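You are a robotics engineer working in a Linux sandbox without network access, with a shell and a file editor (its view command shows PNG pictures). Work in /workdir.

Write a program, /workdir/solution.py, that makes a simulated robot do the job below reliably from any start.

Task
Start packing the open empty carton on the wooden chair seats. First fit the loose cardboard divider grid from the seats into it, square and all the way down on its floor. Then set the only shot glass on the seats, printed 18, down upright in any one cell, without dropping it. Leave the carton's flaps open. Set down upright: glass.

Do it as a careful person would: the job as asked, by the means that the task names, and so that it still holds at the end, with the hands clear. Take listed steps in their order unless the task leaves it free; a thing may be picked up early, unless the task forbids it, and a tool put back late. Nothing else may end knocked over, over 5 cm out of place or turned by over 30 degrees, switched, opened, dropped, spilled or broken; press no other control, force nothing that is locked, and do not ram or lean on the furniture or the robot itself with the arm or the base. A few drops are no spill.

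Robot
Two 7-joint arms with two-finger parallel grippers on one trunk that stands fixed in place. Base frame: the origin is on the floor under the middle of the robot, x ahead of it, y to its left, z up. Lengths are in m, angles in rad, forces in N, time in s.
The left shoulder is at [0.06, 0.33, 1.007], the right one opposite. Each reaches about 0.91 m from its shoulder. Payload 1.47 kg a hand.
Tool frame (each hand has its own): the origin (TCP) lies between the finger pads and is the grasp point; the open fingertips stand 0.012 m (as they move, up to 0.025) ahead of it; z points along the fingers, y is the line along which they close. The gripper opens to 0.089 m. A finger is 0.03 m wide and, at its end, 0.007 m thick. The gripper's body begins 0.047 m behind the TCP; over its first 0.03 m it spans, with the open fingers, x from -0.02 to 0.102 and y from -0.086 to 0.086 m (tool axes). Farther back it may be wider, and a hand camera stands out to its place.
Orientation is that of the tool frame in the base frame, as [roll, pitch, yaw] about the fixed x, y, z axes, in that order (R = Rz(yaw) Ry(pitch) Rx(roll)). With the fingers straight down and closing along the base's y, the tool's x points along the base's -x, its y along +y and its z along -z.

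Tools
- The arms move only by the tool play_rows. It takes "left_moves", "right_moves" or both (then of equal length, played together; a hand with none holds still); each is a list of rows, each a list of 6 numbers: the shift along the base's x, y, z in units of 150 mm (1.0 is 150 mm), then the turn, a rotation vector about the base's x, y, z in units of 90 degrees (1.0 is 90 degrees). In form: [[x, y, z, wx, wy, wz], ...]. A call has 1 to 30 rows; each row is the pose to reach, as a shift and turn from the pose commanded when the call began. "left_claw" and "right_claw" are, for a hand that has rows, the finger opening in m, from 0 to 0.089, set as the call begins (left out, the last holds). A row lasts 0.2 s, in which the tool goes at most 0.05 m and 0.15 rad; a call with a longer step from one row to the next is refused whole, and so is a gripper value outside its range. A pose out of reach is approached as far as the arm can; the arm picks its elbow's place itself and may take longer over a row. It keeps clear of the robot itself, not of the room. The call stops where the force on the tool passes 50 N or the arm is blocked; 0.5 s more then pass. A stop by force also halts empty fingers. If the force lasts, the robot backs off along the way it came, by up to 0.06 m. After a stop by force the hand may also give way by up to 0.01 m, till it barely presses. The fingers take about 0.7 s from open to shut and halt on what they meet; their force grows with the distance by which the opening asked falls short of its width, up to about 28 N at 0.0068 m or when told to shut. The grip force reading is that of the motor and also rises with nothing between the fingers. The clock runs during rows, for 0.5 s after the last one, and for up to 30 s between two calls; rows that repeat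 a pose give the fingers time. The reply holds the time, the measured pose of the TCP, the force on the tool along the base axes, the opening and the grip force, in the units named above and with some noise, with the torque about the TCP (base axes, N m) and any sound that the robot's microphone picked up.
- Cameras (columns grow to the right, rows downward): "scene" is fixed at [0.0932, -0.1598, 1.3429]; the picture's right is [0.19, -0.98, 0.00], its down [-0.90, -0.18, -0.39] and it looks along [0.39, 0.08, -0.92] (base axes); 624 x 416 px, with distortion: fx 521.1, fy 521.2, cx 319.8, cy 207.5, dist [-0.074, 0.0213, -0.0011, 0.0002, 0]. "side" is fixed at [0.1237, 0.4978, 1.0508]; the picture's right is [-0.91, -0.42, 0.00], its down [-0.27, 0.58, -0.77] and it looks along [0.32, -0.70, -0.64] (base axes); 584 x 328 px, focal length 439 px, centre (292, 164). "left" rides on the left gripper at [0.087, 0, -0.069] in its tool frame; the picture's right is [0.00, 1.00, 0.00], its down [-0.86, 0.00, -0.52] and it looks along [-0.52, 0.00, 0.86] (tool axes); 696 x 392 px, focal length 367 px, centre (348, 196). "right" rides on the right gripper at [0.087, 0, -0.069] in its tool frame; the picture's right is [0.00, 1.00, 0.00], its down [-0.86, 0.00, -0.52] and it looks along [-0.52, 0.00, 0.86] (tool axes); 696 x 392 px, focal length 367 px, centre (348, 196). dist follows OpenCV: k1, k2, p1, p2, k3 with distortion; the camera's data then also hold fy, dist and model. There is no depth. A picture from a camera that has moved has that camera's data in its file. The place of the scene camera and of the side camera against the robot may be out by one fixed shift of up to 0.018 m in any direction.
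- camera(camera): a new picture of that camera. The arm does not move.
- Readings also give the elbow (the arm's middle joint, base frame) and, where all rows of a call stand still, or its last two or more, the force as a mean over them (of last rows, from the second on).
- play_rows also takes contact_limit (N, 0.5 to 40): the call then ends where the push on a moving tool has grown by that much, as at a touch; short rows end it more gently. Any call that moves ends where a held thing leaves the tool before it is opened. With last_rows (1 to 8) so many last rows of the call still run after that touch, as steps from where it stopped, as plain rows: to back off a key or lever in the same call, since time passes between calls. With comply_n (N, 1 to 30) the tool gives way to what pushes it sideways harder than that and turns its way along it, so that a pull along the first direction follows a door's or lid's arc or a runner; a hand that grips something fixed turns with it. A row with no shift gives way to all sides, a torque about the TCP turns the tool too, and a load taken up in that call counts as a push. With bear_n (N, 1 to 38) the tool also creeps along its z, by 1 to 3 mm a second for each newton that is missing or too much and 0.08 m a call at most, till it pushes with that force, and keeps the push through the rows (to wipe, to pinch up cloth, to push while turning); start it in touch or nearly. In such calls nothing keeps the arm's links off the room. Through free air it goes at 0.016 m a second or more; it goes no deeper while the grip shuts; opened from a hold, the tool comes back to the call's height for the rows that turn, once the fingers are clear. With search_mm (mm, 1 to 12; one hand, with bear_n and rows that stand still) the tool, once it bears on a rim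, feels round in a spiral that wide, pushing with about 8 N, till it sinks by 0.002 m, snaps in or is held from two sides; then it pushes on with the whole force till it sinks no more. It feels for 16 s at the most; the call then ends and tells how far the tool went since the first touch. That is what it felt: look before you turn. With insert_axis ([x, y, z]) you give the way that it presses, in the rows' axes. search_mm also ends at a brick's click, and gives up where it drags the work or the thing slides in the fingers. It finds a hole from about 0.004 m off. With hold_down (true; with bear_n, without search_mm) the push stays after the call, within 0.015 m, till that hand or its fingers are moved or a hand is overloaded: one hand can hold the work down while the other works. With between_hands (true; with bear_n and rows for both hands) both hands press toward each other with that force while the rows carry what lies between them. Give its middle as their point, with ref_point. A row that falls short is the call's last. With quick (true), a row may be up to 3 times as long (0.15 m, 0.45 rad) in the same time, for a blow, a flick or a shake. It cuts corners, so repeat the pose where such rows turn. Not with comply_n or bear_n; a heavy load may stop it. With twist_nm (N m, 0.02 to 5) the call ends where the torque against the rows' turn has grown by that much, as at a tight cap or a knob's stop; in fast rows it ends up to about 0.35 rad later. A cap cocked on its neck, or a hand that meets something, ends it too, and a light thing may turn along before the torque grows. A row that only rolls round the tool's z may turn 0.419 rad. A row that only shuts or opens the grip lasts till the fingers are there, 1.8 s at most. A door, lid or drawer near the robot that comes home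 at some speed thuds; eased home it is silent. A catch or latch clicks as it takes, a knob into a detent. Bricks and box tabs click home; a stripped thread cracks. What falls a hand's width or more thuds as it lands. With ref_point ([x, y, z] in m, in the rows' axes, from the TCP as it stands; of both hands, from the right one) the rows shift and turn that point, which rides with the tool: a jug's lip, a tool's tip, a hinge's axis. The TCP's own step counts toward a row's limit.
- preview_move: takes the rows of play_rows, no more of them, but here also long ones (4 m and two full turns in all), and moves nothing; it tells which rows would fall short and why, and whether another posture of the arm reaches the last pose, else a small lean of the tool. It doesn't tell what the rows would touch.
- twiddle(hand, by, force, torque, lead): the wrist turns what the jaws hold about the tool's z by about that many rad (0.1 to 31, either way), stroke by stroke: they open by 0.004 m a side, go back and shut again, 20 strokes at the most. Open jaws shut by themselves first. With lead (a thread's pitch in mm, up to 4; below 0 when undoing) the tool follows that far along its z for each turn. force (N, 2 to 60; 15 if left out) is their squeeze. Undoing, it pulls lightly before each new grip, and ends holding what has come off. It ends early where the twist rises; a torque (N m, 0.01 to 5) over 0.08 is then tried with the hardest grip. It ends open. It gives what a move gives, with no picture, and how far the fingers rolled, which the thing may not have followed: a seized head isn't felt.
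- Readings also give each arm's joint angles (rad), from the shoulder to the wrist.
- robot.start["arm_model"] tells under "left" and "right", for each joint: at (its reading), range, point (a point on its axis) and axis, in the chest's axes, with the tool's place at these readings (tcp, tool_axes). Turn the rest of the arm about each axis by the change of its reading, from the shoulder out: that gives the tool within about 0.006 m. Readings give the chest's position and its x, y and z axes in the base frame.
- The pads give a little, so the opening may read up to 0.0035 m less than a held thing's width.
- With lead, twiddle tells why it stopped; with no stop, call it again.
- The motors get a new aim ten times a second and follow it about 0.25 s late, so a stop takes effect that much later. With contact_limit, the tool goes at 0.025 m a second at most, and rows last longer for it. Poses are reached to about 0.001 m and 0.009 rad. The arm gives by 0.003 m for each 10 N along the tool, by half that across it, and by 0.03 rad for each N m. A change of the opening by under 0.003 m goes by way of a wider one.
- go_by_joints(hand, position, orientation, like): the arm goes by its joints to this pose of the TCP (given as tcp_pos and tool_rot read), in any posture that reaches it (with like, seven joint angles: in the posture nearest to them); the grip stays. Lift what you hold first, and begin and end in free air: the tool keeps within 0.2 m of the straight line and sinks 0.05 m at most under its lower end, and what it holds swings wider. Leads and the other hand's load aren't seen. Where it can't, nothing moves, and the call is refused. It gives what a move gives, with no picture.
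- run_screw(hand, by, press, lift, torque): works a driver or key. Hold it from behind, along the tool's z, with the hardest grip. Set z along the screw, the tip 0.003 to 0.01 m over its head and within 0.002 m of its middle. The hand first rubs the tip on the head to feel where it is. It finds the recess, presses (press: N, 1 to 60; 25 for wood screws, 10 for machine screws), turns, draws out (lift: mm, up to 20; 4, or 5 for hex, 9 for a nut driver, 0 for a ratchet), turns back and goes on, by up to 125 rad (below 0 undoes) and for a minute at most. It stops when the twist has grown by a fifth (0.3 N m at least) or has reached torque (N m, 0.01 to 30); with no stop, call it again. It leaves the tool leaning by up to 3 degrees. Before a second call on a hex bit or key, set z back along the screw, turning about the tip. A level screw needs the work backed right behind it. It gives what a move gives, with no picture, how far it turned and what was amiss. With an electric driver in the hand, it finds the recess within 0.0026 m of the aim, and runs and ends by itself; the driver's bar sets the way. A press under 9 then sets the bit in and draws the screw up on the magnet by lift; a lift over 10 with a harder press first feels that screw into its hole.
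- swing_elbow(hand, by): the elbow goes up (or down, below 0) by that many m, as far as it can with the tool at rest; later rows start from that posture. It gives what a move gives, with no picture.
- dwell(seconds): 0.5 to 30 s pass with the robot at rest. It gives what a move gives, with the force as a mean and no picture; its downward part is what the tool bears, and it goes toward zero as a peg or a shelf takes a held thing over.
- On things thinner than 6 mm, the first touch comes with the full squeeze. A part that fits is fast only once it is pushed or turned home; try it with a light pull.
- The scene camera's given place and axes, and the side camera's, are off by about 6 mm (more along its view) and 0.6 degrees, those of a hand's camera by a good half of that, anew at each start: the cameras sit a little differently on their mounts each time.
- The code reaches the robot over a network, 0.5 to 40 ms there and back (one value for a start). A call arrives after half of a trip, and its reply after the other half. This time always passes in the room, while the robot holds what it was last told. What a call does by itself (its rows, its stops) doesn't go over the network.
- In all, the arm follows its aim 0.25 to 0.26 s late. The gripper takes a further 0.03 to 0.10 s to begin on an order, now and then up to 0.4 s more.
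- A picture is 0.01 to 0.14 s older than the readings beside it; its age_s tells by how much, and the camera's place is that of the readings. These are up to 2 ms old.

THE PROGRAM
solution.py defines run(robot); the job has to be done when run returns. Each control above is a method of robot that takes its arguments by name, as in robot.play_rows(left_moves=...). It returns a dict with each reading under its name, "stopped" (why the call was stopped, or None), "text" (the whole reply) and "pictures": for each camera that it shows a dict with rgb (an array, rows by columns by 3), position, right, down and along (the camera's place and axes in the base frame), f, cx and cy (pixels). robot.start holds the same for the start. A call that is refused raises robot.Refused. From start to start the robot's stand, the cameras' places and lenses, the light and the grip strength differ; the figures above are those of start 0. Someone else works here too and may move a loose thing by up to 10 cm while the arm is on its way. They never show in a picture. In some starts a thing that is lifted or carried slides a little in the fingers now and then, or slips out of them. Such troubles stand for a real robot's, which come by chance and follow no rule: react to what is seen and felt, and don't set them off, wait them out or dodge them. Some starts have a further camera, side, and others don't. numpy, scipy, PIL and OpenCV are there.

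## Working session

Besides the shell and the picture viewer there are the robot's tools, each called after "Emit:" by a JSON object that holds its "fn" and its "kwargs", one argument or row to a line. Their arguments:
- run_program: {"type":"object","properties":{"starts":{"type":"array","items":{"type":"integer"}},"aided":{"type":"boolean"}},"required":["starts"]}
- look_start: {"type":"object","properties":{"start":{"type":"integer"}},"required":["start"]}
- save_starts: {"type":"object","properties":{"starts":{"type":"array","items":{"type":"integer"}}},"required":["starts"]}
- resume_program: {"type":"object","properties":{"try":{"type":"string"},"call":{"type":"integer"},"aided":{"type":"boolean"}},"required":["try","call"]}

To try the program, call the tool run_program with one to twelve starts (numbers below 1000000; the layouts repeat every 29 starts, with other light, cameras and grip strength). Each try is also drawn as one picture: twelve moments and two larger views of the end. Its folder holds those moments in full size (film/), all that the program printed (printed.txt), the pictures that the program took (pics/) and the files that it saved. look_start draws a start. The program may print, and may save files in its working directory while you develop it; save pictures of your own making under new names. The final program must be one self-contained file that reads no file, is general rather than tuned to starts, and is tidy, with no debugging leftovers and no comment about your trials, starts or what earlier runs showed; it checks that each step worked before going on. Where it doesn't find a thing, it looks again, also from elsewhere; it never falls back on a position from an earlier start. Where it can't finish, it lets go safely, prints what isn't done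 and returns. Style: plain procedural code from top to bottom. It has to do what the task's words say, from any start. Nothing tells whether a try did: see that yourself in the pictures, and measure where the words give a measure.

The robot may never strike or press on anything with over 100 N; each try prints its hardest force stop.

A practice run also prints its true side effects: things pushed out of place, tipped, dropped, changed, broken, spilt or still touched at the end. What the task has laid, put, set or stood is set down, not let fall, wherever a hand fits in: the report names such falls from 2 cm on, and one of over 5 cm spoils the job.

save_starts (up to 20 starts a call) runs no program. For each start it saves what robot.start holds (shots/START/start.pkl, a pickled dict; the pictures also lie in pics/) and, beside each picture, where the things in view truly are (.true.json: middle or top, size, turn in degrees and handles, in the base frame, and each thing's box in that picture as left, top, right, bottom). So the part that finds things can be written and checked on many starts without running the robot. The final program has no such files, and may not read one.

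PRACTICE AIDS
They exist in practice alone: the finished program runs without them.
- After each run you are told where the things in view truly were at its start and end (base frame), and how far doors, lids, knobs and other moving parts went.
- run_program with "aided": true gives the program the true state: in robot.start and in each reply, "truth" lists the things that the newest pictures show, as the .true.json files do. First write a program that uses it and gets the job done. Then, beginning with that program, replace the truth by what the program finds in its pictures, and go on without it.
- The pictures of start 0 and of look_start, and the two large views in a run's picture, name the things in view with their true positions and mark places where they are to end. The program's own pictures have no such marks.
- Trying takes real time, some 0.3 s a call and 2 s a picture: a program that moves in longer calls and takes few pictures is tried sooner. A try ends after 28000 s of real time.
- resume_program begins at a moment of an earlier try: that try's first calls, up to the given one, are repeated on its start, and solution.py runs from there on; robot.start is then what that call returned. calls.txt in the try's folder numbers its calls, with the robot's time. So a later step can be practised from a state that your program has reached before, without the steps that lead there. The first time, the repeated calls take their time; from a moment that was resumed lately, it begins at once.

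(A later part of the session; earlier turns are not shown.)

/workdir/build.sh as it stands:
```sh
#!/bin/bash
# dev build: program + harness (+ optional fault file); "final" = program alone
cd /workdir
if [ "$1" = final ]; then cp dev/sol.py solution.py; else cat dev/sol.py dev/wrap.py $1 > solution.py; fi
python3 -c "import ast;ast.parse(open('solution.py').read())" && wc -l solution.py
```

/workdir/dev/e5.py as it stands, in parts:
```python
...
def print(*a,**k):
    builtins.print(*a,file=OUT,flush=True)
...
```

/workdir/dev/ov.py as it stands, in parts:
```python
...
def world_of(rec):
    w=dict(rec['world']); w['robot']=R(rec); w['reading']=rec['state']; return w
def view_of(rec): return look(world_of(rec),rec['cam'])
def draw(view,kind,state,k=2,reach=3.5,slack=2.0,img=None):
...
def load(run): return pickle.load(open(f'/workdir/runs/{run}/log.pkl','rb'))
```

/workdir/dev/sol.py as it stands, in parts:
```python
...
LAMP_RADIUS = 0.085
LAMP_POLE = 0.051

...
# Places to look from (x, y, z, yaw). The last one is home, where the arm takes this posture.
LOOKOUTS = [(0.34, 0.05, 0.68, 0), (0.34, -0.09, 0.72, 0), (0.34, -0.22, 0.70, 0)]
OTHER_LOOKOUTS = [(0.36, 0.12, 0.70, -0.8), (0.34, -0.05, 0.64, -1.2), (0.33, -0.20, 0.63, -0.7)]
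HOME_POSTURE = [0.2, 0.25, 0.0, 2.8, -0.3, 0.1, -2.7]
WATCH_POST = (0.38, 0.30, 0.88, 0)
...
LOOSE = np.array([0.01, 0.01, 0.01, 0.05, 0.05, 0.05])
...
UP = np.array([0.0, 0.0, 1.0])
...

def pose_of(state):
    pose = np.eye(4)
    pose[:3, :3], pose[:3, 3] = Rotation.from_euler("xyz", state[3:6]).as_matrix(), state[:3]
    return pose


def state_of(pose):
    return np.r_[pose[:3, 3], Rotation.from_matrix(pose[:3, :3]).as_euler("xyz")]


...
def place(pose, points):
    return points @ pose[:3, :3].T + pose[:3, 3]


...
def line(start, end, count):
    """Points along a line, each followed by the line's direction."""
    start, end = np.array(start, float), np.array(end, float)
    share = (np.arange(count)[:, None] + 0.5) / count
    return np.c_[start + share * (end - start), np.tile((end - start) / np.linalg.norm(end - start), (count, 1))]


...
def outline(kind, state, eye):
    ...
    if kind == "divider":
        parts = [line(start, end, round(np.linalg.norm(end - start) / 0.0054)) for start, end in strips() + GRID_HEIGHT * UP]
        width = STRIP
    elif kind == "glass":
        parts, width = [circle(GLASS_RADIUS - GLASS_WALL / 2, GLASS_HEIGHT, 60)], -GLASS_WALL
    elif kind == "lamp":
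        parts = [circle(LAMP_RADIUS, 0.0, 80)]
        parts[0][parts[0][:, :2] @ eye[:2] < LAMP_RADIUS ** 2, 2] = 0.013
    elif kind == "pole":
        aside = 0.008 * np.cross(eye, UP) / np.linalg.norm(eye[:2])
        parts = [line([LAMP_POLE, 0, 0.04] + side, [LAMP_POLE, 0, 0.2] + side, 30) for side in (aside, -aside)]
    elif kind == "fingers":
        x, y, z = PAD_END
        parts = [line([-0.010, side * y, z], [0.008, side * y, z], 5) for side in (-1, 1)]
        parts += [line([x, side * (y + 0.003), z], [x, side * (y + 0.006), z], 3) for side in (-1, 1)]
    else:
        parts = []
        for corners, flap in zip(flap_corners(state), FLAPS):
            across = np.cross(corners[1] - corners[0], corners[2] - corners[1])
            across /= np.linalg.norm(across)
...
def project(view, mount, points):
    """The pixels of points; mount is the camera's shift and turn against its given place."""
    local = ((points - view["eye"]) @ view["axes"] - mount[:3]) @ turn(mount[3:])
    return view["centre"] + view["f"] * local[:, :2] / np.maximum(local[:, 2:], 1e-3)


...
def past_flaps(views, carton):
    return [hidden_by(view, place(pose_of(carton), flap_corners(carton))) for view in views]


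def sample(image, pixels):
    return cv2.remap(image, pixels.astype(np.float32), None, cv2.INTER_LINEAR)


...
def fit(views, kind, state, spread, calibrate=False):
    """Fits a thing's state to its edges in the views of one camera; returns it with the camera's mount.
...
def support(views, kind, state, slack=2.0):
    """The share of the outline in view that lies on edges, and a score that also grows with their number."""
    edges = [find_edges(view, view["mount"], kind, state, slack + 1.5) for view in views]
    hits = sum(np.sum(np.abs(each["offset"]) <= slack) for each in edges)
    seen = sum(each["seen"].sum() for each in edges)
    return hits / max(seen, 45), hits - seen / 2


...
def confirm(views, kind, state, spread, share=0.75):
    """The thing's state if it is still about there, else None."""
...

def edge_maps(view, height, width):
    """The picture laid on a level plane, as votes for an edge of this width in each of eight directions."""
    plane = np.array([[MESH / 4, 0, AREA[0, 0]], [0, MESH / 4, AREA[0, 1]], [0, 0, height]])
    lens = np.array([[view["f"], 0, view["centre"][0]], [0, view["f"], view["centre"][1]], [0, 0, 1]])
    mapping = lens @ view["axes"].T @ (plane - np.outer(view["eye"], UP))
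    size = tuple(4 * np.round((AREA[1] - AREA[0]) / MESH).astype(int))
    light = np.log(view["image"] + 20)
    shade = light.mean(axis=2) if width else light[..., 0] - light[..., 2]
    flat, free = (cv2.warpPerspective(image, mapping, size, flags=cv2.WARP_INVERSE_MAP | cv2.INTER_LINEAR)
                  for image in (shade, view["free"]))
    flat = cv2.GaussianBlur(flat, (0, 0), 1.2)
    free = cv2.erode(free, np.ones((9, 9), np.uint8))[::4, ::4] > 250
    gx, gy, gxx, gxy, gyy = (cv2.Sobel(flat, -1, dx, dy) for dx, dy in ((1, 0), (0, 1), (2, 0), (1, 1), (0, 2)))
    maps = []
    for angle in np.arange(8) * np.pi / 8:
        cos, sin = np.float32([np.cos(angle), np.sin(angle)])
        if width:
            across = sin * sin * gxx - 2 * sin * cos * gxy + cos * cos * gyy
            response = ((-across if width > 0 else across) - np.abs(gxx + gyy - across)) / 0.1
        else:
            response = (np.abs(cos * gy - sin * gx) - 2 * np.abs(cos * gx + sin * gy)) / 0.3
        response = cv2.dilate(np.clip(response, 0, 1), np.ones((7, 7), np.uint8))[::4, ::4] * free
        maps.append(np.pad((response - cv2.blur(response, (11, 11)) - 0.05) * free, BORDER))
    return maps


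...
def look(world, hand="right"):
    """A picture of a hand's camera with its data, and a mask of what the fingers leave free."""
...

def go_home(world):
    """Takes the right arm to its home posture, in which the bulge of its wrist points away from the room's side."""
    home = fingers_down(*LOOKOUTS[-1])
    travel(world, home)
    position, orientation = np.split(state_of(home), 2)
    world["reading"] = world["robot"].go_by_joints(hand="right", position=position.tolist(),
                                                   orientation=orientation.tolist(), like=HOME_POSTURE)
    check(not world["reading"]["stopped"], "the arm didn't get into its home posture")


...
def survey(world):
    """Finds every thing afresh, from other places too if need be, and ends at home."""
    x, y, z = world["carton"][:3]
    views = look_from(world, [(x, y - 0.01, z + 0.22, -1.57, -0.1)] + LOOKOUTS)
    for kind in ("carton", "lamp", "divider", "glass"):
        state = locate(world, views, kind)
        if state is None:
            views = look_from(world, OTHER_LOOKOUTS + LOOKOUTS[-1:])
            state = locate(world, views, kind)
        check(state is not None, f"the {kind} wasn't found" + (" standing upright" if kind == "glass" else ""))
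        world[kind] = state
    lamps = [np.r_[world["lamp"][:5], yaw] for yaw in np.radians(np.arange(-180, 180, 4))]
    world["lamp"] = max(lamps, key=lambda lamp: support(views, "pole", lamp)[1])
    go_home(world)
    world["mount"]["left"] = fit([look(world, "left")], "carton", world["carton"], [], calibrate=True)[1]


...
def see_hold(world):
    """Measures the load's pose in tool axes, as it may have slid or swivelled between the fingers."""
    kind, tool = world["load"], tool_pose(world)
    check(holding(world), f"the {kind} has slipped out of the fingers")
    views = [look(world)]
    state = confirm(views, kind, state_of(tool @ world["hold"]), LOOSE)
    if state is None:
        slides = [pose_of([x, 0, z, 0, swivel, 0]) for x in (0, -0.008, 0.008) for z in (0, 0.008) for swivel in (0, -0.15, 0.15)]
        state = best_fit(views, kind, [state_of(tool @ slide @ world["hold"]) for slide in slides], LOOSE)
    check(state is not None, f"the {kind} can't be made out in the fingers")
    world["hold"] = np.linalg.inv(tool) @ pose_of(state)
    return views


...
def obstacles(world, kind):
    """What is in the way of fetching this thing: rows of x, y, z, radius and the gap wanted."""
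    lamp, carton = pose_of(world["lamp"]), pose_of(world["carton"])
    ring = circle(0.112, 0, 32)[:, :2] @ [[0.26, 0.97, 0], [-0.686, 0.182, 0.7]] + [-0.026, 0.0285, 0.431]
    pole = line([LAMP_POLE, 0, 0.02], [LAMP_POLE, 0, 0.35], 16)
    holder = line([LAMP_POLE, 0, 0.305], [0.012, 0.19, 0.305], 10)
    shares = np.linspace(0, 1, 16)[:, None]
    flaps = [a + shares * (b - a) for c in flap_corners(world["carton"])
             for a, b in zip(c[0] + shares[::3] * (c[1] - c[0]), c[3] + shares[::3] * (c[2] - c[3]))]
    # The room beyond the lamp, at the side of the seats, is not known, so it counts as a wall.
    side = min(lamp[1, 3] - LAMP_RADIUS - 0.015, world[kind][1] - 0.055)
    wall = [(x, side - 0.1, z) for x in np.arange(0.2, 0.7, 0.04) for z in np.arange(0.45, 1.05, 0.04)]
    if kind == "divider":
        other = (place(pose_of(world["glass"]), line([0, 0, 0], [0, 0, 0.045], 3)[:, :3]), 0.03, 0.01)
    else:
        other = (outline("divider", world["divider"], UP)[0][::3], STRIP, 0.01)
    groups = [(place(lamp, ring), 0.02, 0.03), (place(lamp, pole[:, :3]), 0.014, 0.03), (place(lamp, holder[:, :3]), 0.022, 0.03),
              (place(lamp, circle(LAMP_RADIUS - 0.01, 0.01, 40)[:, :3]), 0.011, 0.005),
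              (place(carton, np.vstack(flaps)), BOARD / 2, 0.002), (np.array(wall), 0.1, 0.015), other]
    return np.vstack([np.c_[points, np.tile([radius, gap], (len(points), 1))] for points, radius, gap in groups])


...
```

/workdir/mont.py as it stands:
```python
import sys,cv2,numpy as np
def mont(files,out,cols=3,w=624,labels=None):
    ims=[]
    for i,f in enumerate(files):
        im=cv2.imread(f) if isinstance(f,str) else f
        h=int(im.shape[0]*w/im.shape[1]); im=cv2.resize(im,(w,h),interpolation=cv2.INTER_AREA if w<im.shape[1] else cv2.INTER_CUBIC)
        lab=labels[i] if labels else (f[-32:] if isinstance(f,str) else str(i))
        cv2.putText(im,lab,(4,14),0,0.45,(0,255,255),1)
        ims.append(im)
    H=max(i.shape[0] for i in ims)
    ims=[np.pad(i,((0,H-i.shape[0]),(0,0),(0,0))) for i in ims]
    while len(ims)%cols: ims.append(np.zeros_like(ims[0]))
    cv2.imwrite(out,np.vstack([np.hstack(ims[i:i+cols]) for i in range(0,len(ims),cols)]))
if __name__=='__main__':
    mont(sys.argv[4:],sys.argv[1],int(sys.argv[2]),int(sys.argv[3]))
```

View /workdir/v/a.png

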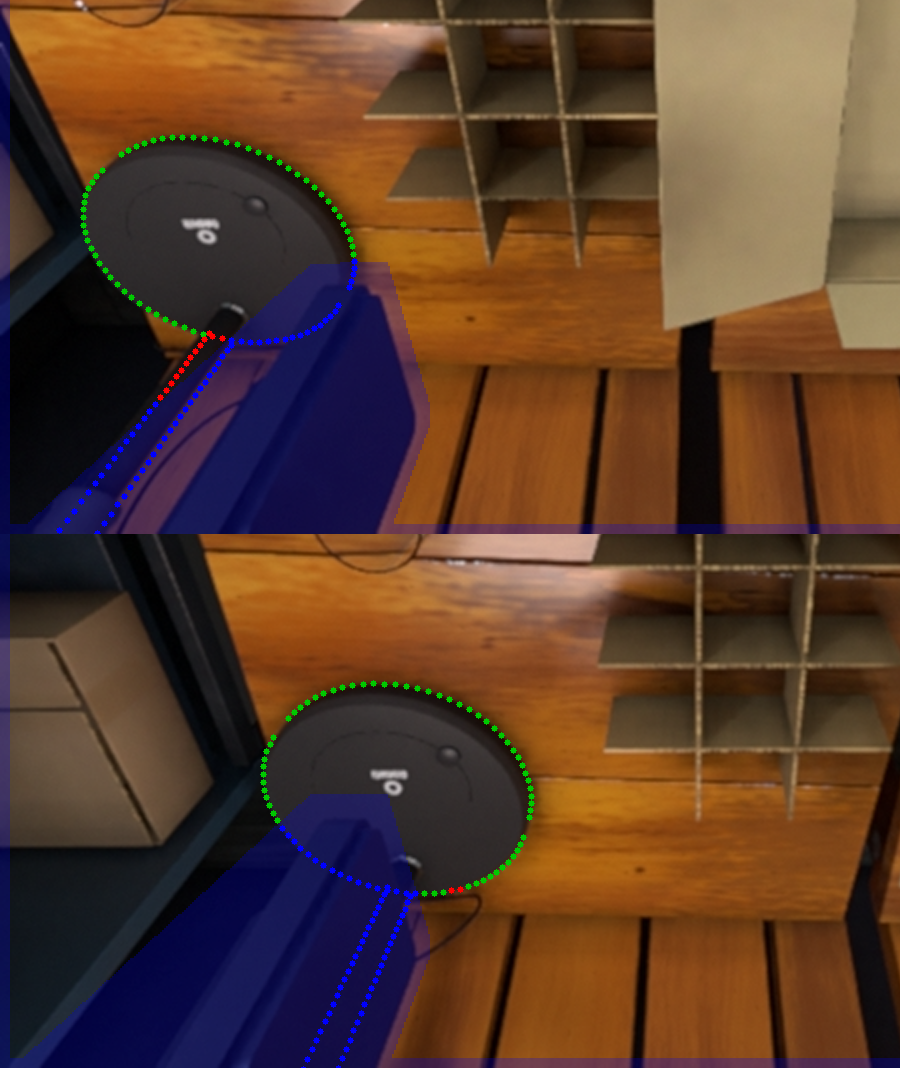

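```bash
cd /workdir && python3 - <<'E'
s=open('dev/sol.py').read()
s=s.replace("(0.34, -0.09, 0.72, 0), (0.34, -0.22, 0.70, 0)]","(0.34, -0.09, 0.72, 0), (0.34, -0.22, 0.70, -0.6)]")
s=s.replace("0.1, -2.7]","0.1, -2.1]")
s=s.replace("np.arange(-180, 180, 4))]\n    world[\"lamp\"]","np.arange(-180, 180, 2))]\n    world[\"lamp\"]")
s=s.replace('''    views = [look(world)]
    state = confirm(views, kind, state_of(tool @ world["hold"]), LOOSE)
''','''    view = look(world)
    # The glass's rim also shows in front of the fingers.
    views = [dict(view, free=np.full_like(view["free"], 255)) if kind == "glass" else view]
    state = confirm(views, kind, state_of(tool @ world["hold"]), LOOSE)
''')
s=s.replace('''pose_of(state)
    return views
''','''pose_of(state)
    return [view]
''')
open('dev/sol.py','w').write(s)
E
./build.sh
```

```text
894 solution.py
```

Emit:
{"fn": "run_program", "kwargs": {
  "starts": [6,7,8,14],
  "aided": true
}}

```text
start 6: the program ran to its end; ended at 157 s after 98 calls; force stops 0; side effects: none; picture: runs/011_start6/film.png
truly, at the start (base frame, m): divider middle [0.45, -0.19, 0.41], turned 180.0 degrees; carton A top [0.45, 0.07, 0.385], turned 180.0 degrees; glass middle [0.37, -0.37, 0.413], turned 180.0 degrees; carton a wide flap middle [0.45, -0.061, 0.469], turned to 160.4 degrees (shut 0.0, open 170.0); carton a far dust flap middle [0.568, 0.07, 0.468], turned to 112.0 degrees (shut 0.0, open 125.0); carton a near dust flap middle [0.332, 0.07, 0.468], turned to 112.0 degrees (shut 0.0, open 125.0); carton a narrow flap middle [0.45, 0.184, 0.463], turned to 160.0 degrees (shut 0.0, open 170.0); ring light head middle [0.552, -0.385, 0.813], turned to 0.0 degrees (shut -55.0, open 8.0); carton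 middle [0.45, 0.07, 0.416], turned 180.0 degrees; left wooden chair middle [0.578, 0.134, 0.495], turned 178.0 degrees; ring light middle [0.578, -0.358, 0.556], turned 180.0 degrees; right wooden chair middle [0.56, -0.289, 0.495], turned 178.0 degrees; ring light power button middle [0.534, -0.372, 0.406], slid to -0.0 (shut 0.0, open 0.002); smallest bag pack middle [0.633, 0.275, 0.438]; short bag pack middle [0.62, 0.27, 0.422], turned -94.0 degrees; medium bag pack middle [0.61, 0.267, 0.406], turned -88.0 degrees
truly, at the end (base frame, m): divider middle [0.455, 0.075, 0.413], turned 179.0 degrees; carton A top [0.455, 0.075, 0.385], turned 180.0 degrees; glass middle [0.428, 0.076, 0.416], turned 180.0 degrees; ring light head middle [0.552, -0.385, 0.813], turned to 0.0 degrees (shut -55.0, open 8.0); carton a wide flap middle [0.455, -0.056, 0.469], turned to 160.5 degrees (shut 0.0, open 170.0); glass middle [0.545, 0.6, 0.781], turned -85.0 degrees; carton a near dust flap middle [0.337, 0.075, 0.468], turned to 112.0 degrees (shut 0.0, open 125.0); ring light middle [0.578, -0.358, 0.556], turned 180.0 degrees; right wooden chair middle [0.56, -0.289, 0.495], turned 178.0 degrees; ring light power button middle [0.534, -0.372, 0.406], slid to -0.0 (shut 0.0, open 0.002); glass middle [0.615, 0.6, 0.781], turned -73.0 degrees; carton middle [0.455, 0.075, 0.416], turned 180.0 degrees; carton a narrow flap middle [0.455, 0.189, 0.463], turned to 160.0 degrees (shut 0.0, open 170.0); carton a far dust flap middle [0.574, 0.074, 0.468], turned to 112.0 degrees (shut 0.0, open 125.0)
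truly, parts that move: carton a wide flap turns from 0 (shut) to 170 (open) degrees: 160.4 at the start, 160.4 to 160.5 on the way, 160.5 at the end; carton a far dust flap turns from 0 (shut) to 125 (open) degrees: 112 at the start, 112 to 112 on the way, 112 at the end; carton a near dust flap turns from 0 (shut) to 125 (open) degrees: 112 at the start, 112 to 112 on the way, 112 at the end; carton a narrow flap turns from 0 (shut) to 170 (open) degrees: 160 at the start, 160 to 160 on the way, 160 at the end; ring light head turns from -55 (shut) to 8 (open) degrees: 0 at the start, 0 to 0 on the way, 0 at the end; ring light power button slides from 0 (shut) to 2 (open) mm: -0 at the start, -0 to -0 on the way, -0 at the end; second cabinet door turns from 0 (shut) to 92 (open) degrees: 89.8 at the start, 89.8 to 89.8 on the way, 89.8 at the end; bottom cabinet door turns from 0 (shut) to 92 (open) degrees: -0 at the start, -0 to -0 on the way, -0 at the end
Done: the divider is on the carton's floor and the glass stands in a cell.

start 7: the program ran to its end; ended at 156 s after 98 calls; force stops 0; side effects: none; picture: runs/011_start7/film.png
truly, at the start (base frame, m): divider middle [0.5, -0.24, 0.41], turned -180.0 degrees; carton A top [0.5, 0.02, 0.385], turned -180.0 degrees; glass middle [0.42, -0.42, 0.413], turned -180.0 degrees; carton a far dust flap middle [0.618, 0.02, 0.468], turned to 112.0 degrees (shut 0.0, open 125.0); carton a narrow flap middle [0.5, 0.134, 0.463], turned to 160.0 degrees (shut 0.0, open 170.0); left wooden chair middle [0.628, 0.084, 0.495], turned 178.0 degrees; carton middle [0.5, 0.02, 0.416], turned -180.0 degrees; smallest bag pack middle [0.683, 0.225, 0.438]; carton a wide flap middle [0.5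, -0.111, 0.469], turned to 160.4 degrees (shut 0.0, open 170.0); carton a near dust flap middle [0.382, 0.02, 0.468], turned to 112.0 degrees (shut 0.0, open 125.0); short bag pack middle [0.67, 0.22, 0.422], turned -94.0 degrees; medium bag pack middle [0.66, 0.217, 0.406], turned -88.0 degrees; long bag pack middle [0.656, 0.215, 0.39], turned -92.0 degrees; ring light head middle [0.602, -0.435, 0.813], turned to 0.0 degrees (shut -55.0, open 8.0); ring light power button middle [0.584, -0.422, 0.406], slid to -0.0 (shut 0.0, open 0.002); ring light middle [0.628, -0.408, 0.556], turned 180.0 degrees
truly, at the end (base frame, m): divider middle [0.504, 0.025, 0.413], turned 180.0 degrees; carton A top [0.504, 0.024, 0.385], turned 180.0 degrees; glass middle [0.477, 0.026, 0.416], turned -180.0 degrees; carton a wide flap middle [0.504, -0.106, 0.469], turned to 160.5 degrees (shut 0.0, open 170.0); carton a near dust flap middle [0.385, 0.025, 0.468], turned to 112.0 degrees (shut 0.0, open 125.0); glass middle [0.595, 0.55, 0.781], turned -85.0 degrees; ring light head middle [0.602, -0.435, 0.813], turned to 0.0 degrees (shut -55.0, open 8.0); carton middle [0.504, 0.024, 0.416], turned 180.0 degrees; right wooden chair middle [0.61, -0.339, 0.495], turned 178.0 degrees; ring light power button middle [0.584, -0.422, 0.406], slid to -0.0 (shut 0.0, open 0.002); ring light middle [0.628, -0.408, 0.556], turned 180.0 degrees; carton a far dust flap middle [0.622, 0.024, 0.468], turned to 112.0 degrees (shut 0.0, open 125.0)
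truly, parts that move: carton a far dust flap turns from 0 (shut) to 125 (open) degrees: 112 at the start, 112 to 112 on the way, 112 at the end; carton a narrow flap turns from 0 (shut) to 170 (open) degrees: 160 at the start, 160 to 160 on the way, 160 at the end; carton a wide flap turns from 0 (shut) to 170 (open) degrees: 160.4 at the start, 160.4 to 160.5 on the way, 160.5 at the end; carton a near dust flap turns from 0 (shut) to 125 (open) degrees: 112 at the start, 112 to 112 on the way, 112 at the end; ring light head turns from -55 (shut) to 8 (open) degrees: 0 at the start, 0 to 0 on the way, 0 at the end; ring light power button slides from 0 (shut) to 2 (open) mm: -0 at the start, -0 to -0 on the way, -0 at the end; second cabinet door turns from 0 (shut) to 92 (open) degrees: 89.8 at the start, 89.8 to 89.8 on the way, 89.8 at the end; bottom cabinet door turns from 0 (shut) to 92 (open) degrees: -0 at the start, -0 to -0 on the way, -0 at the end
Done: the divider is on the carton's floor and the glass stands in a cell.

start 8: the program ran to its end; ended at 161 s after 98 calls; force stops 0; side effects: none; picture: runs/011_start8/film.png
truly, at the start (base frame, m): divider middle [0.5, -0.19, 0.41], turned 180.0 degrees; carton A top [0.5, 0.07, 0.385], turned 180.0 degrees; glass middle [0.42, -0.37, 0.413], turned 180.0 degrees; carton a far dust flap middle [0.618, 0.07, 0.468], turned to 112.0 degrees (shut 0.0, open 125.0); ring light head middle [0.602, -0.385, 0.813], turned to 0.0 degrees (shut -55.0, open 8.0); carton a narrow flap middle [0.5, 0.184, 0.463], turned to 160.0 degrees (shut 0.0, open 170.0); left wooden chair middle [0.628, 0.134, 0.495], turned 178.0 degrees; carton a wide flap middle [0.5, -0.061, 0.469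], turned to 160.4 degrees (shut 0.0, open 170.0); carton a near dust flap middle [0.382, 0.07, 0.468], turned to 112.0 degrees (shut 0.0, open 125.0); carton middle [0.5, 0.07, 0.416], turned 180.0 degrees; smallest bag pack middle [0.683, 0.275, 0.438]; short bag pack middle [0.67, 0.27, 0.422], turned -94.0 degrees; medium bag pack middle [0.66, 0.267, 0.406], turned -88.0 degrees; long bag pack middle [0.656, 0.265, 0.39], turned -92.0 degrees; ring light middle [0.628, -0.359, 0.556], turned 180.0 degrees; right wooden chair middle [0.61, -0.289, 0.495], turned 178.0 degrees
truly, at the end (base frame, m): divider middle [0.505, 0.074, 0.413], turned 180.0 degrees; carton A top [0.505, 0.074, 0.385], turned 180.0 degrees; glass middle [0.476, 0.074, 0.416], turned 180.0 degrees; carton a wide flap middle [0.505, -0.056, 0.469], turned to 160.5 degrees (shut 0.0, open 170.0); ring light head middle [0.602, -0.385, 0.813], turned to 0.0 degrees (shut -55.0, open 8.0); carton a near dust flap middle [0.387, 0.074, 0.468], turned to 112.0 degrees (shut 0.0, open 125.0); glass middle [0.595, 0.6, 0.781], turned -85.0 degrees; ring light middle [0.628, -0.359, 0.556], turned 180.0 degrees; ring light power button middle [0.584, -0.372, 0.406], slid to -0.0 (shut 0.0, open 0.002); right wooden chair middle [0.61, -0.289, 0.495], turned 178.0 degrees; carton middle [0.505, 0.074, 0.416], turned 180.0 degrees
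truly, parts that move: carton a far dust flap turns from 0 (shut) to 125 (open) degrees: 112 at the start, 112 to 112 on the way, 112 at the end; ring light head turns from -55 (shut) to 8 (open) degrees: 0 at the start, 0 to 0 on the way, 0 at the end; carton a narrow flap turns from 0 (shut) to 170 (open) degrees: 160 at the start, 160 to 160.1 on the way, 160.1 at the end; carton a wide flap turns from 0 (shut) to 170 (open) degrees: 160.4 at the start, 160.4 to 160.5 on the way, 160.5 at the end; carton a near dust flap turns from 0 (shut) to 125 (open) degrees: 112 at the start, 112 to 112 on the way, 112 at the end; ring light power button slides from 0 (shut) to 2 (open) mm: -0 at the start, -0 to -0 on the way, -0 at the end; second cabinet door turns from 0 (shut) to 92 (open) degrees: 89.8 at the start, 89.8 to 89.8 on the way, 89.8 at the end; bottom cabinet door turns from 0 (shut) to 92 (open) degrees: -0 at the start, -0 to -0 on the way, -0 at the end
Done: the divider is on the carton's floor and the glass stands in a cell.

start 14: the program ran to its end; ended at 160 s after 98 calls; force stops 0; side effects: none; picture: runs/011_start14/film.png
truly, at the start (base frame, m): divider middle [0.5, -0.19, 0.41], turned 180.0 degrees; carton A top [0.5, 0.07, 0.385], turned 180.0 degrees; glass middle [0.42, -0.37, 0.413], turned 180.0 degrees; carton a narrow flap middle [0.5, 0.184, 0.463], turned to 160.0 degrees (shut 0.0, open 170.0); carton a far dust flap middle [0.618, 0.07, 0.468], turned to 112.0 degrees (shut 0.0, open 125.0); carton a near dust flap middle [0.382, 0.07, 0.468], turned to 112.0 degrees (shut 0.0, open 125.0); left wooden chair middle [0.628, 0.134, 0.495], turned 178.0 degrees; carton middle [0.5, 0.07, 0.416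], turned 180.0 degrees; carton a wide flap middle [0.5, -0.061, 0.469], turned to 160.4 degrees (shut 0.0, open 170.0); ring light head middle [0.602, -0.385, 0.813], turned to 0.0 degrees (shut -55.0, open 8.0); smallest bag pack middle [0.683, 0.275, 0.438]; short bag pack middle [0.67, 0.27, 0.422], turned -94.0 degrees; medium bag pack middle [0.66, 0.267, 0.406], turned -88.0 degrees; long bag pack middle [0.656, 0.265, 0.39], turned -92.0 degrees; ring light middle [0.628, -0.359, 0.556], turned 180.0 degrees; right wooden chair middle [0.61, -0.289, 0.495], turned 178.0 degrees
truly, at the end (base frame, m): divider middle [0.504, 0.074, 0.413], turned 180.0 degrees; carton A top [0.504, 0.075, 0.385], turned 180.0 degrees; glass middle [0.476, 0.074, 0.416], turned 180.0 degrees; carton a wide flap middle [0.504, -0.056, 0.469], turned to 160.5 degrees (shut 0.0, open 170.0); ring light head middle [0.602, -0.385, 0.813], turned to 0.0 degrees (shut -55.0, open 8.0); carton a near dust flap middle [0.386, 0.075, 0.468], turned to 112.0 degrees (shut 0.0, open 125.0); glass middle [0.595, 0.6, 0.781], turned -85.0 degrees; ring light middle [0.628, -0.359, 0.556], turned 180.0 degrees; ring light power button middle [0.584, -0.372, 0.406], slid to -0.0 (shut 0.0, open 0.002); right wooden chair middle [0.61, -0.289, 0.495], turned 178.0 degrees; carton a narrow flap middle [0.505, 0.189, 0.463], turned to 160.0 degrees (shut 0.0, open 170.0); carton middle [0.504, 0.075, 0.416], turned 180.0 degrees
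truly, parts that move: carton a narrow flap turns from 0 (shut) to 170 (open) degrees: 160 at the start, 160 to 160 on the way, 160 at the end; carton a far dust flap turns from 0 (shut) to 125 (open) degrees: 112 at the start, 112 to 112 on the way, 112 at the end; carton a near dust flap turns from 0 (shut) to 125 (open) degrees: 112 at the start, 112 to 112 on the way, 112 at the end; carton a wide flap turns from 0 (shut) to 170 (open) degrees: 160.4 at the start, 160.4 to 160.5 on the way, 160.5 at the end; ring light head turns from -55 (shut) to 8 (open) degrees: 0 at the start, 0 to 0 on the way, 0 at the end; ring light power button slides from 0 (shut) to 2 (open) mm: -0 at the start, -0 to -0 on the way, -0 at the end; second cabinet door turns from 0 (shut) to 92 (open) degrees: 89.8 at the start, 89.8 to 89.8 on the way, 89.8 at the end; bottom cabinet door turns from 0 (shut) to 92 (open) degrees: -0 at the start, -0 to -0 on the way, -0 at the end
Done: the divider is on the carton's floor and the glass stands in a cell.
```

```bash
cd /workdir; for r in runs/011_*; do echo == $r; grep ">> calib\|>> survey\|>> plan" $r/trace.txt | sed "s/'//g" | cut -c1-260 | head -3; grep "confirm" $r/trace.txt | awk '{printf "%s:%s ", substr($2,1,3), $(NF-1)} END {print ""}' | tr -d '[,'; grep "stopped" $r/trace.txt | cut -c1-130; done
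cd dev; cat > a1.py <<'E'
from ov import *
np.set_printoptions(precision=1,suppress=True,linewidth=200)
ims=[]
for run in ('011_start6','011_start7'):
  L=load(run)
  w=world_of(L[11]); print(w['lamp']*1e3)
  V=[view_of(L[i]) for i in (6,7,8,9)]
  print([(yaw,float(support(V,'pole',np.r_[w['lamp'][:5],np.radians(yaw)])[1])) for yaw in range(-12,13,2)])
  for v in V[3:]:
    im=draw(v,'lamp',w['lamp']); draw(v,'pole',w['lamp'],img=im); ims.append(im)
cv2.imwrite('/workdir/v/a.png',np.vstack(ims))
E
python3 a1.py
```

```text
== runs/011_start14
>> calibrate cpu 16.5 ([499.9, 70.3, 381.4, 0.0, 0.0, -2.1], [3.1, -0.7, -2.6, 3.0, 0.6, 1.0])
>> survey cpu 8.3 {carton: [499.5, 70.1, 381.4, 0.0, 0.0, -1.7], lamp: [629.6, -416.2, 381.4, 0.0, 0.0, 418.9], divider: [498.9, -189.7, 381.2, 3.8, 2.6, 0.3], glass: [420.2, -370.9, 380.2, -1.4, -5.3, 0.0]}
>> plan cpu 1.2 [[444.1, -202.0, 573.7, -3139.0, -3.8, 1571.1], [444.1, -190.0, 443.4, -3139.0, -3.8, 1571.1]]
car:0.99 div:0.98 div:0.96 div:0.87 div:1.0 car:0.79 div:0.92 div:1.0 car:0.96 lam:0.94 div:1.0 gla:1.0 gla:1.0 gla:1.0 gla:0.97 gla:0.97 car:0.8 gla:1.0 div:0.86 gla:0.93 div:0.91 gla:0.95 car:0.93 lam:0.96 div:1.0 gla:0.99 
t=88.6 {'contact_limit': 2.5} at [449.1, 72.9, 447.2] F [0.5, 0.2, -0.5] M [-0.04, 0.02, 0.0] w 0.0021 q [0.86, 1.45, -0.05, 1.36,
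t=140.2 {'contact_limit': 2} at [475.9, 74.2, 463.9] F [0.2, -0.3, -0.2] M [-0.01, -0.03, 0.02] w 0.0504 q [0.85, 1.44, -0.09, 1.2
== runs/011_start6
>> calibrate cpu 16.6 ([450.0, 70.5, 381.8, 0.0, 0.0, -0.1], [-0.7, 0.3, 1.6, -1.7, 1.6, 4.0])
>> survey cpu 8.4 {carton: [449.9, 70.3, 381.8, 0.0, 0.0, 0.0], lamp: [580.1, -415.5, 381.8, 0.0, 0.0, -104.7], divider: [450.4, -190.1, 380.1, -3.8, -0.4, 1.1], glass: [371.3, -371.3, 379.1, -5.4, -8.0, 0.0]}
>> plan cpu 1.3 [[450.4, -201.9, 574.3, 3141.2, 3.8, 1571.9], [450.4, -189.9, 442.1, 3141.2, 3.8, 1571.9]]
car:0.99 div:0.98 div:0.98 div:0.96 div:1.0 car:0.8 div:0.86 div:1.0 car:0.99 lam:0.94 div:1.0 gla:0.99 gla:1.0 gla:1.0 gla:0.92 gla:0.88 car:0.85 gla:0.93 div:0.8 gla:0.97 div:0.86 gla:0.88 car:0.99 lam:0.95 div:0.99 gla:0.95 
t=86.3 {'contact_limit': 2.5} at [455.1, 74.0, 446.6] F [0.2, 0.4, 0.4] M [0.04, 0.02, 0.0] w 0.002 q [0.86, 1.46, -0.06, 1.33, 0.
t=136.5 {'contact_limit': 2} at [428.4, 75.2, 464.4] F [0.7, 0.0, 0.2] M [-0.04, -0.01, -0.01] w 0.0505 q [0.91, 1.36, -0.06, 1.48
== runs/011_start7
>> calibrate cpu 16.8 ([499.3, 20.0, 381.5, 0.0, 0.0, -0.2], [-0.8, 1.6, -3.0, 2.3, 0.3, 3.6])
>> survey cpu 8.2 {carton: [499.6, 19.9, 381.5, 0.0, 0.0, -0.6], lamp: [629.8, -467.1, 381.5, 0.0, 0.0, -69.8], divider: [499.2, -240.2, 381.7, 0.2, 0.0, 1.0], glass: [419.6, -420.6, 381.4, 1.0, -0.3, 0.0]}
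>> plan cpu 1.3 [[499.2, -252.2, 573.9, -3141.5, -0.2, 1571.8], [499.2, -240.2, 443.7, -3141.5, -0.2, 1571.8]]
car:0.94 div:0.96 div:0.99 div:0.97 div:1.0 car:0.74 div:0.95 div:0.98 car:0.92 lam:0.91 div:1.0 gla:1.0 gla:1.0 gla:1.0 gla:0.98 gla:0.95 car:0.86 gla:0.97 div:0.91 gla:0.95 div:0.93 gla:0.82 car:0.96 lam:0.92 div:1.0 gla:0.96 
t=85.6 {'contact_limit': 2.5} at [503.6, 25.8, 446.6] F [-0.5, 0.2, 0.6] M [0.01, 0.0, -0.03] w 0.0018 q [0.73, 1.47, -0.05, 1.31,
t=136.6 {'contact_limit': 2} at [476.4, 25.1, 464.0] F [0.3, 0.4, 0.1] M [0.0, -0.01, 0.02] w 0.0506 q [0.74, 1.36, -0.03, 1.48, 0
== runs/011_start8
>> calibrate cpu 17.5 ([499.6, 69.4, 381.9, 0.0, 0.0, -1.6], [2.5, -1.5, -0.4, -0.3, 1.5, -3.7])
>> survey cpu 8.6 {carton: [499.6, 69.5, 381.9, 0.0, 0.0, -2.3], lamp: [629.8, -417.7, 381.9, 0.0, 0.0, 453.8], divider: [499.5, -191.0, 381.2, -2.4, -1.1, -1.1], glass: [419.3, -371.0, 381.5, -2.2, -3.1, -0.0]}
>> plan cpu 1.5 [[444.4, -202.8, 574.5, 3140.5, 2.4, 1569.7], [444.4, -190.8, 443.1, 3140.5, 2.4, 1569.7]]
car:0.98 div:0.97 div:0.96 div:0.92 div:1.0 car:0.78 div:0.92 div:0.89 car:0.96 lam:0.92 div:1.0 gla:1.0 gla:0.98 gla:1.0 gla:0.93 gla:0.9 car:0.81 gla:0.98 div:0.83 gla:0.9 div:0.91 gla:0.93 car:0.97 lam:0.91 div:1.0 gla:0.98 
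t=88.7 {'contact_limit': 2.5} at [448.8, 73.7, 446.5] F [-0.4, 1.3, 0.3] M [-0.04, -0.02, 0.03] w 0.002 q [0.88, 1.45, -0.07, 1.35
t=140.5 {'contact_limit': 2} at [476.7, 72.3, 464.3] F [0.1, 0.1, 0.6] M [-0.03, -0.01, -0.01] w 0.0502 q [0.82, 1.44, -0.06, 1.29
[ 580.1 -415.5  381.8    0.     0.  -104.7]
[(-12, -15.5), (-10, -12.0), (-8, 6.0), (-6, 26.0), (-4, 13.5), (-2, 16.5), (0, -3.5), (2, -22.5), (4, -22.0), (6, -20.5), (8, -19.5), (10, -18.5), (12, -17.5)]
[ 629.8 -467.1  381.5    0.     0.   -69.8]
[(-12, -13.0), (-10, -3.0), (-8, 12.0), (-6, 14.5), (-4, 19.0), (-2, 4.0), (0, 5.0), (2, 7.0), (4, -12.5), (6, -8.0), (8, -11.0), (10, -9.0), (12, -4.5)]
```

View /workdir/v/a.png

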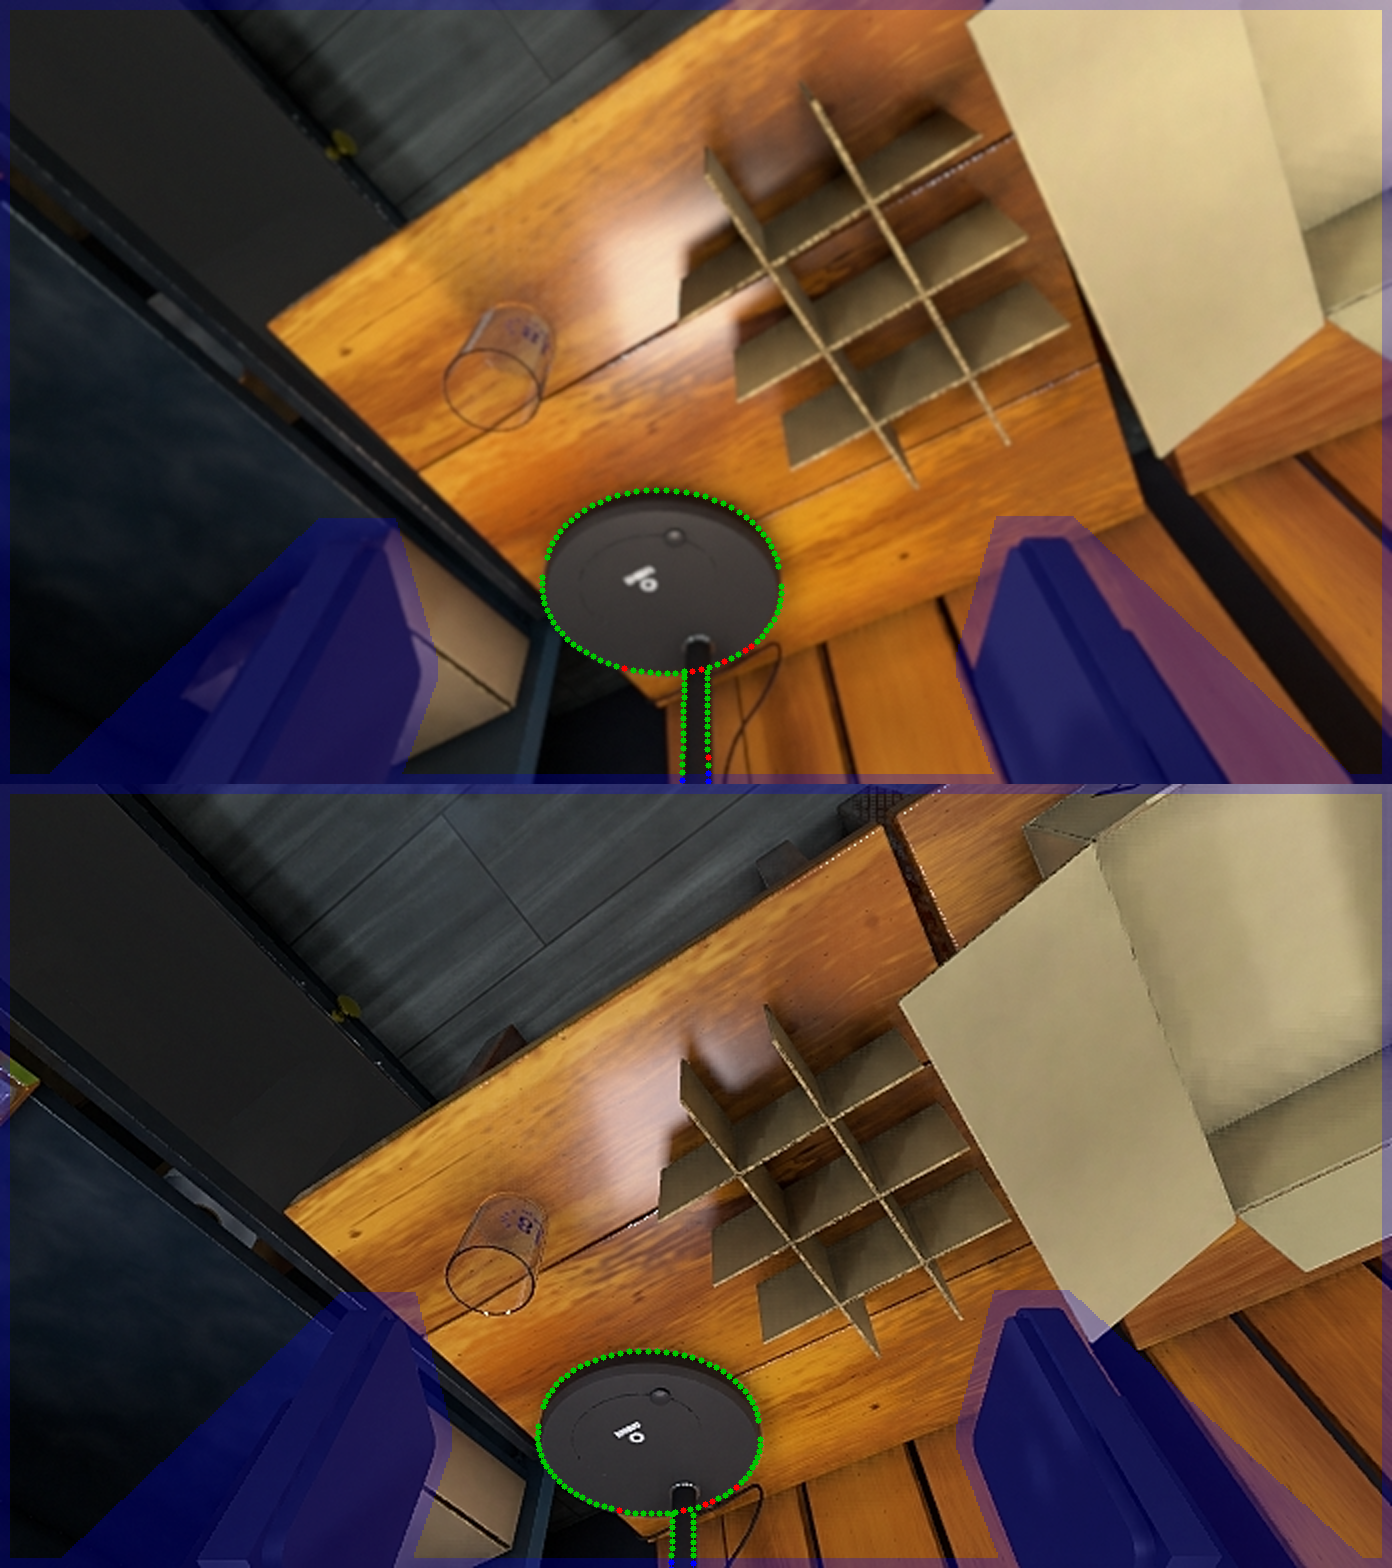

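```bash
cd /workdir && python3 - <<'E'
s=open('dev/sol.py').read()
old=s[s.index('    elif kind == "pole":'):s.index('    elif kind == "fingers":')]
s=s.replace(old,'')
old=s[s.index('    lamps = [np.r_[world["lamp"][:5], yaw]'):s.index('    go_home(world)\n    world["mount"]["left"]')]
s=s.replace(old,'    world["lamp"][5] = max(np.radians(np.arange(-180, 180)), key=lambda yaw: pole_contrast(views, world["lamp"], yaw))\n')
s=s.replace('''def edge_maps(''','''def pole_contrast(views, lamp, yaw):
    """How much darker than both its sides the lamp's pole would be at this heading of the lamp."""
    axis, total = place(pose_of(np.r_[lamp[:5], yaw]), line([*LAMP_POLE, 0.025], [*LAMP_POLE, 0.12], 20)[:, :3]), 0
    for view in views:
        aside = np.cross(axis[0] - view["eye"], UP) / np.linalg.norm((axis[0] - view["eye"])[:2])
        pixels = np.array([project(view, view["mount"], axis + offset * aside) for offset in (-0.01, 0.01, -0.006, 0.006)])
        light = np.log(sample(view["image"], pixels).mean(axis=2) + 10)
        contrast = np.clip(light[:2].min(axis=0) - light[2:].max(axis=0), -0.2, 0.6)
        total += contrast @ (sample(view["free"], pixels).min(axis=0) > 250)
    return total


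def edge_maps(''')
s=s.replace("LAMP_POLE = 0.051","LAMP_POLE = (0.051, -0.0045)")
s=s.replace("[-0.026, 0.0285, 0.431]","[-0.028, 0.031, 0.431]")
s=s.replace("line([LAMP_POLE, 0, 0.02], [LAMP_POLE, 0, 0.35], 16)","line([*LAMP_POLE, 0.02], [*LAMP_POLE, 0.35], 16)")
s=s.replace("line([LAMP_POLE, 0, 0.305], [0.012, 0.19, 0.305], 10)","line([*LAMP_POLE, 0.305], [0.01, 0.193, 0.305], 10)")
open('dev/sol.py','w').write(s)
E
cd dev; cat > a1.py <<'E'
from ov import *
np.set_printoptions(precision=1,suppress=True,linewidth=200)
for run in ('011_start6','011_start7','011_start8','011_start14'):
  L=load(run)
  idx=[i for i,r in enumerate(L) if r['tag']=='survey' and r['cam']=='right']
  for k in range(0,len(idx),4):
    w=world_of(L[idx[k]+4]); V=[view_of(L[i]) for i in idx[k:k+4]]
    Y=np.arange(-180,180); S=np.array([pole_contrast(V,w['lamp'],np.radians(y)) for y in Y])
    b=Y[S.argmax()]; print(run,w['lamp'][:2]*1e3,b,S.max().round(1),'next',S[abs(Y-b)>10].max().round(1),S[175:186])
E
python3 a1.py
```

```text
011_start6 [ 580.1 -415.5] 1 12.3 next -0.0 [-5.8 -5.6 -5.3 -1.6  5.3 10.1 12.3  8.6  3.4 -3.2 -4.6]
011_start6 [ 580.3 -415.2] 1 9.9 next -0.3 [-5.2 -5.2 -4.9 -2.3  4.3  8.8  9.9  8.3  3.6 -2.5 -3.8]
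011_start6 [ 580.2 -415.3] 1 10.2 next -0.1 [-4.8 -4.8 -5.  -2.8  3.8  8.4 10.2  8.3  4.2 -1.9 -3.9]
011_start7 [ 629.8 -467.1] 1 8.1 next 1.3 [-4.4 -4.  -3.2 -2.5 -0.7  4.6  8.1  5.   1.1 -2.7 -3. ]
011_start7 [ 629.6 -467.1] 1 6.6 next 1.6 [-4.  -3.7 -3.1 -2.3 -0.4  3.9  6.6  4.6  1.  -1.8 -2.3]
011_start7 [ 629.3 -466.8] 1 8.5 next 2.0 [-4.6 -4.4 -3.3 -2.8 -0.4  4.6  8.5  4.4 -1.7 -3.  -3.3]
011_start8 [ 629.8 -417.7] 2 6.2 next 3.2 [-2.6 -2.6 -2.6 -2.4  0.2  2.8  5.8  6.2  3.2 -0.7 -2.8]
011_start8 [ 630.  -417.5] 2 6.6 next 3.1 [-2.6 -2.6 -2.5 -2.6 -0.7  1.9  4.9  6.6  4.4  0.7 -2.7]
011_start8 [ 630.  -417.6] 2 6.3 next 3.0 [-2.7 -2.8 -2.8 -2.7 -1.2  1.4  4.4  6.3  4.4  1.  -2.6]
011_start14 [ 629.6 -416.2] 2 6.3 next 3.0 [-2.5 -2.5 -2.6 -2.3 -0.7  2.3  6.1  6.3  2.5 -1.6 -3.2]
011_start14 [ 629.3 -416.3] 2 6.8 next 3.3 [-2.8 -2.8 -2.8 -2.7 -1.3  0.5  4.   6.8  4.9  0.5 -2.5]
011_start14 [ 629.6 -416.2] 1 5.7 next 3.6 [-2.6 -2.5 -2.4 -1.1  0.2  3.2  5.7  4.7  0.4 -2.4 -2.8]
```

```bash
cd /workdir && sed -i 's/LAMP_POLE = (0.051, -0.0045)/LAMP_POLE = (0.051, -0.0033)/' dev/sol.py && cd dev && cat > a3.py <<'E'
from ov import *
np.set_printoptions(precision=2,suppress=True,linewidth=200)
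rng=np.random.default_rng(0)
for run in ('010_start3','011_start6','011_start7','011_start8','011_start14'):
  L=load(run)
  idx=[i for i,r in enumerate(L) if r['tag']=='survey' and r['cam']=='right']
  pu=[i for i,r in enumerate(L) if r['tag']=='pick_up']
  w=world_of(L[pu[2]])
  out=[]
  for name,V,kind,rad in (('far',idx[4:8],'glass',.1),('over',pu[2:3],'glass',.06),('grip',pu[3:4],'glass',.05),('dover',pu[:1],'divider',.1),('dgrip',pu[1:2],'divider',.1)):
    ww=world_of(L[V[0]]); V=past_flaps([view_of(L[i]) for i in V],ww['carton']); S=[]; acc=0
    true=ww[kind]
    for k in range(25):
        a=rng.uniform(0,6.28); d=rng.uniform(.02,rad)
        g=true+np.r_[d*np.cos(a),d*np.sin(a),0,0,0,0]
        s=fit(V,kind,g,LOOSE)[0]
        if np.linalg.norm(s[:3]-true[:3])>0.006:
            S.append(support(V,kind,s)[0]); acc+=confirm(V,kind,g,LOOSE) is not None
    out.append(f'{name} med {np.median(S):.2f} max {max(S):.2f} acc {acc}')
  print(run,' | '.join(out))
E
python3 a3.py
```

```text
010_start3 far med 0.31 max 0.44 acc 0 | over med 0.33 max 0.50 acc 0 | grip med 0.27 max 0.43 acc 0 | dover med 0.41 max 0.80 acc 0 | dgrip med 0.27 max 0.65 acc 0
011_start6 far med 0.31 max 0.50 acc 0 | over med 0.33 max 0.38 acc 0 | grip med 0.27 max 0.40 acc 0 | dover med 0.41 max 0.80 acc 0 | dgrip med 0.18 max 0.68 acc 0
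011_start7 far med 0.56 max 0.69 acc 0 | over med 0.42 max 0.60 acc 0 | grip med 0.42 max 0.55 acc 0 | dover med 0.45 max 0.88 acc 1 | dgrip med 0.33 max 1.00 acc 0
011_start8 far med 0.41 max 0.72 acc 0 | over med 0.33 max 0.58 acc 0 | grip med 0.27 max 0.40 acc 0 | dover med 0.23 max 0.61 acc 0 | dgrip med 0.19 max 0.73 acc 0
011_start14 far med 0.43 max 0.72 acc 0 | over med 0.33 max 0.57 acc 0 | grip med 0.29 max 0.52 acc 0 | dover med 0.38 max 0.98 acc 0 | dgrip med 0.37 max 0.59 acc 0
```

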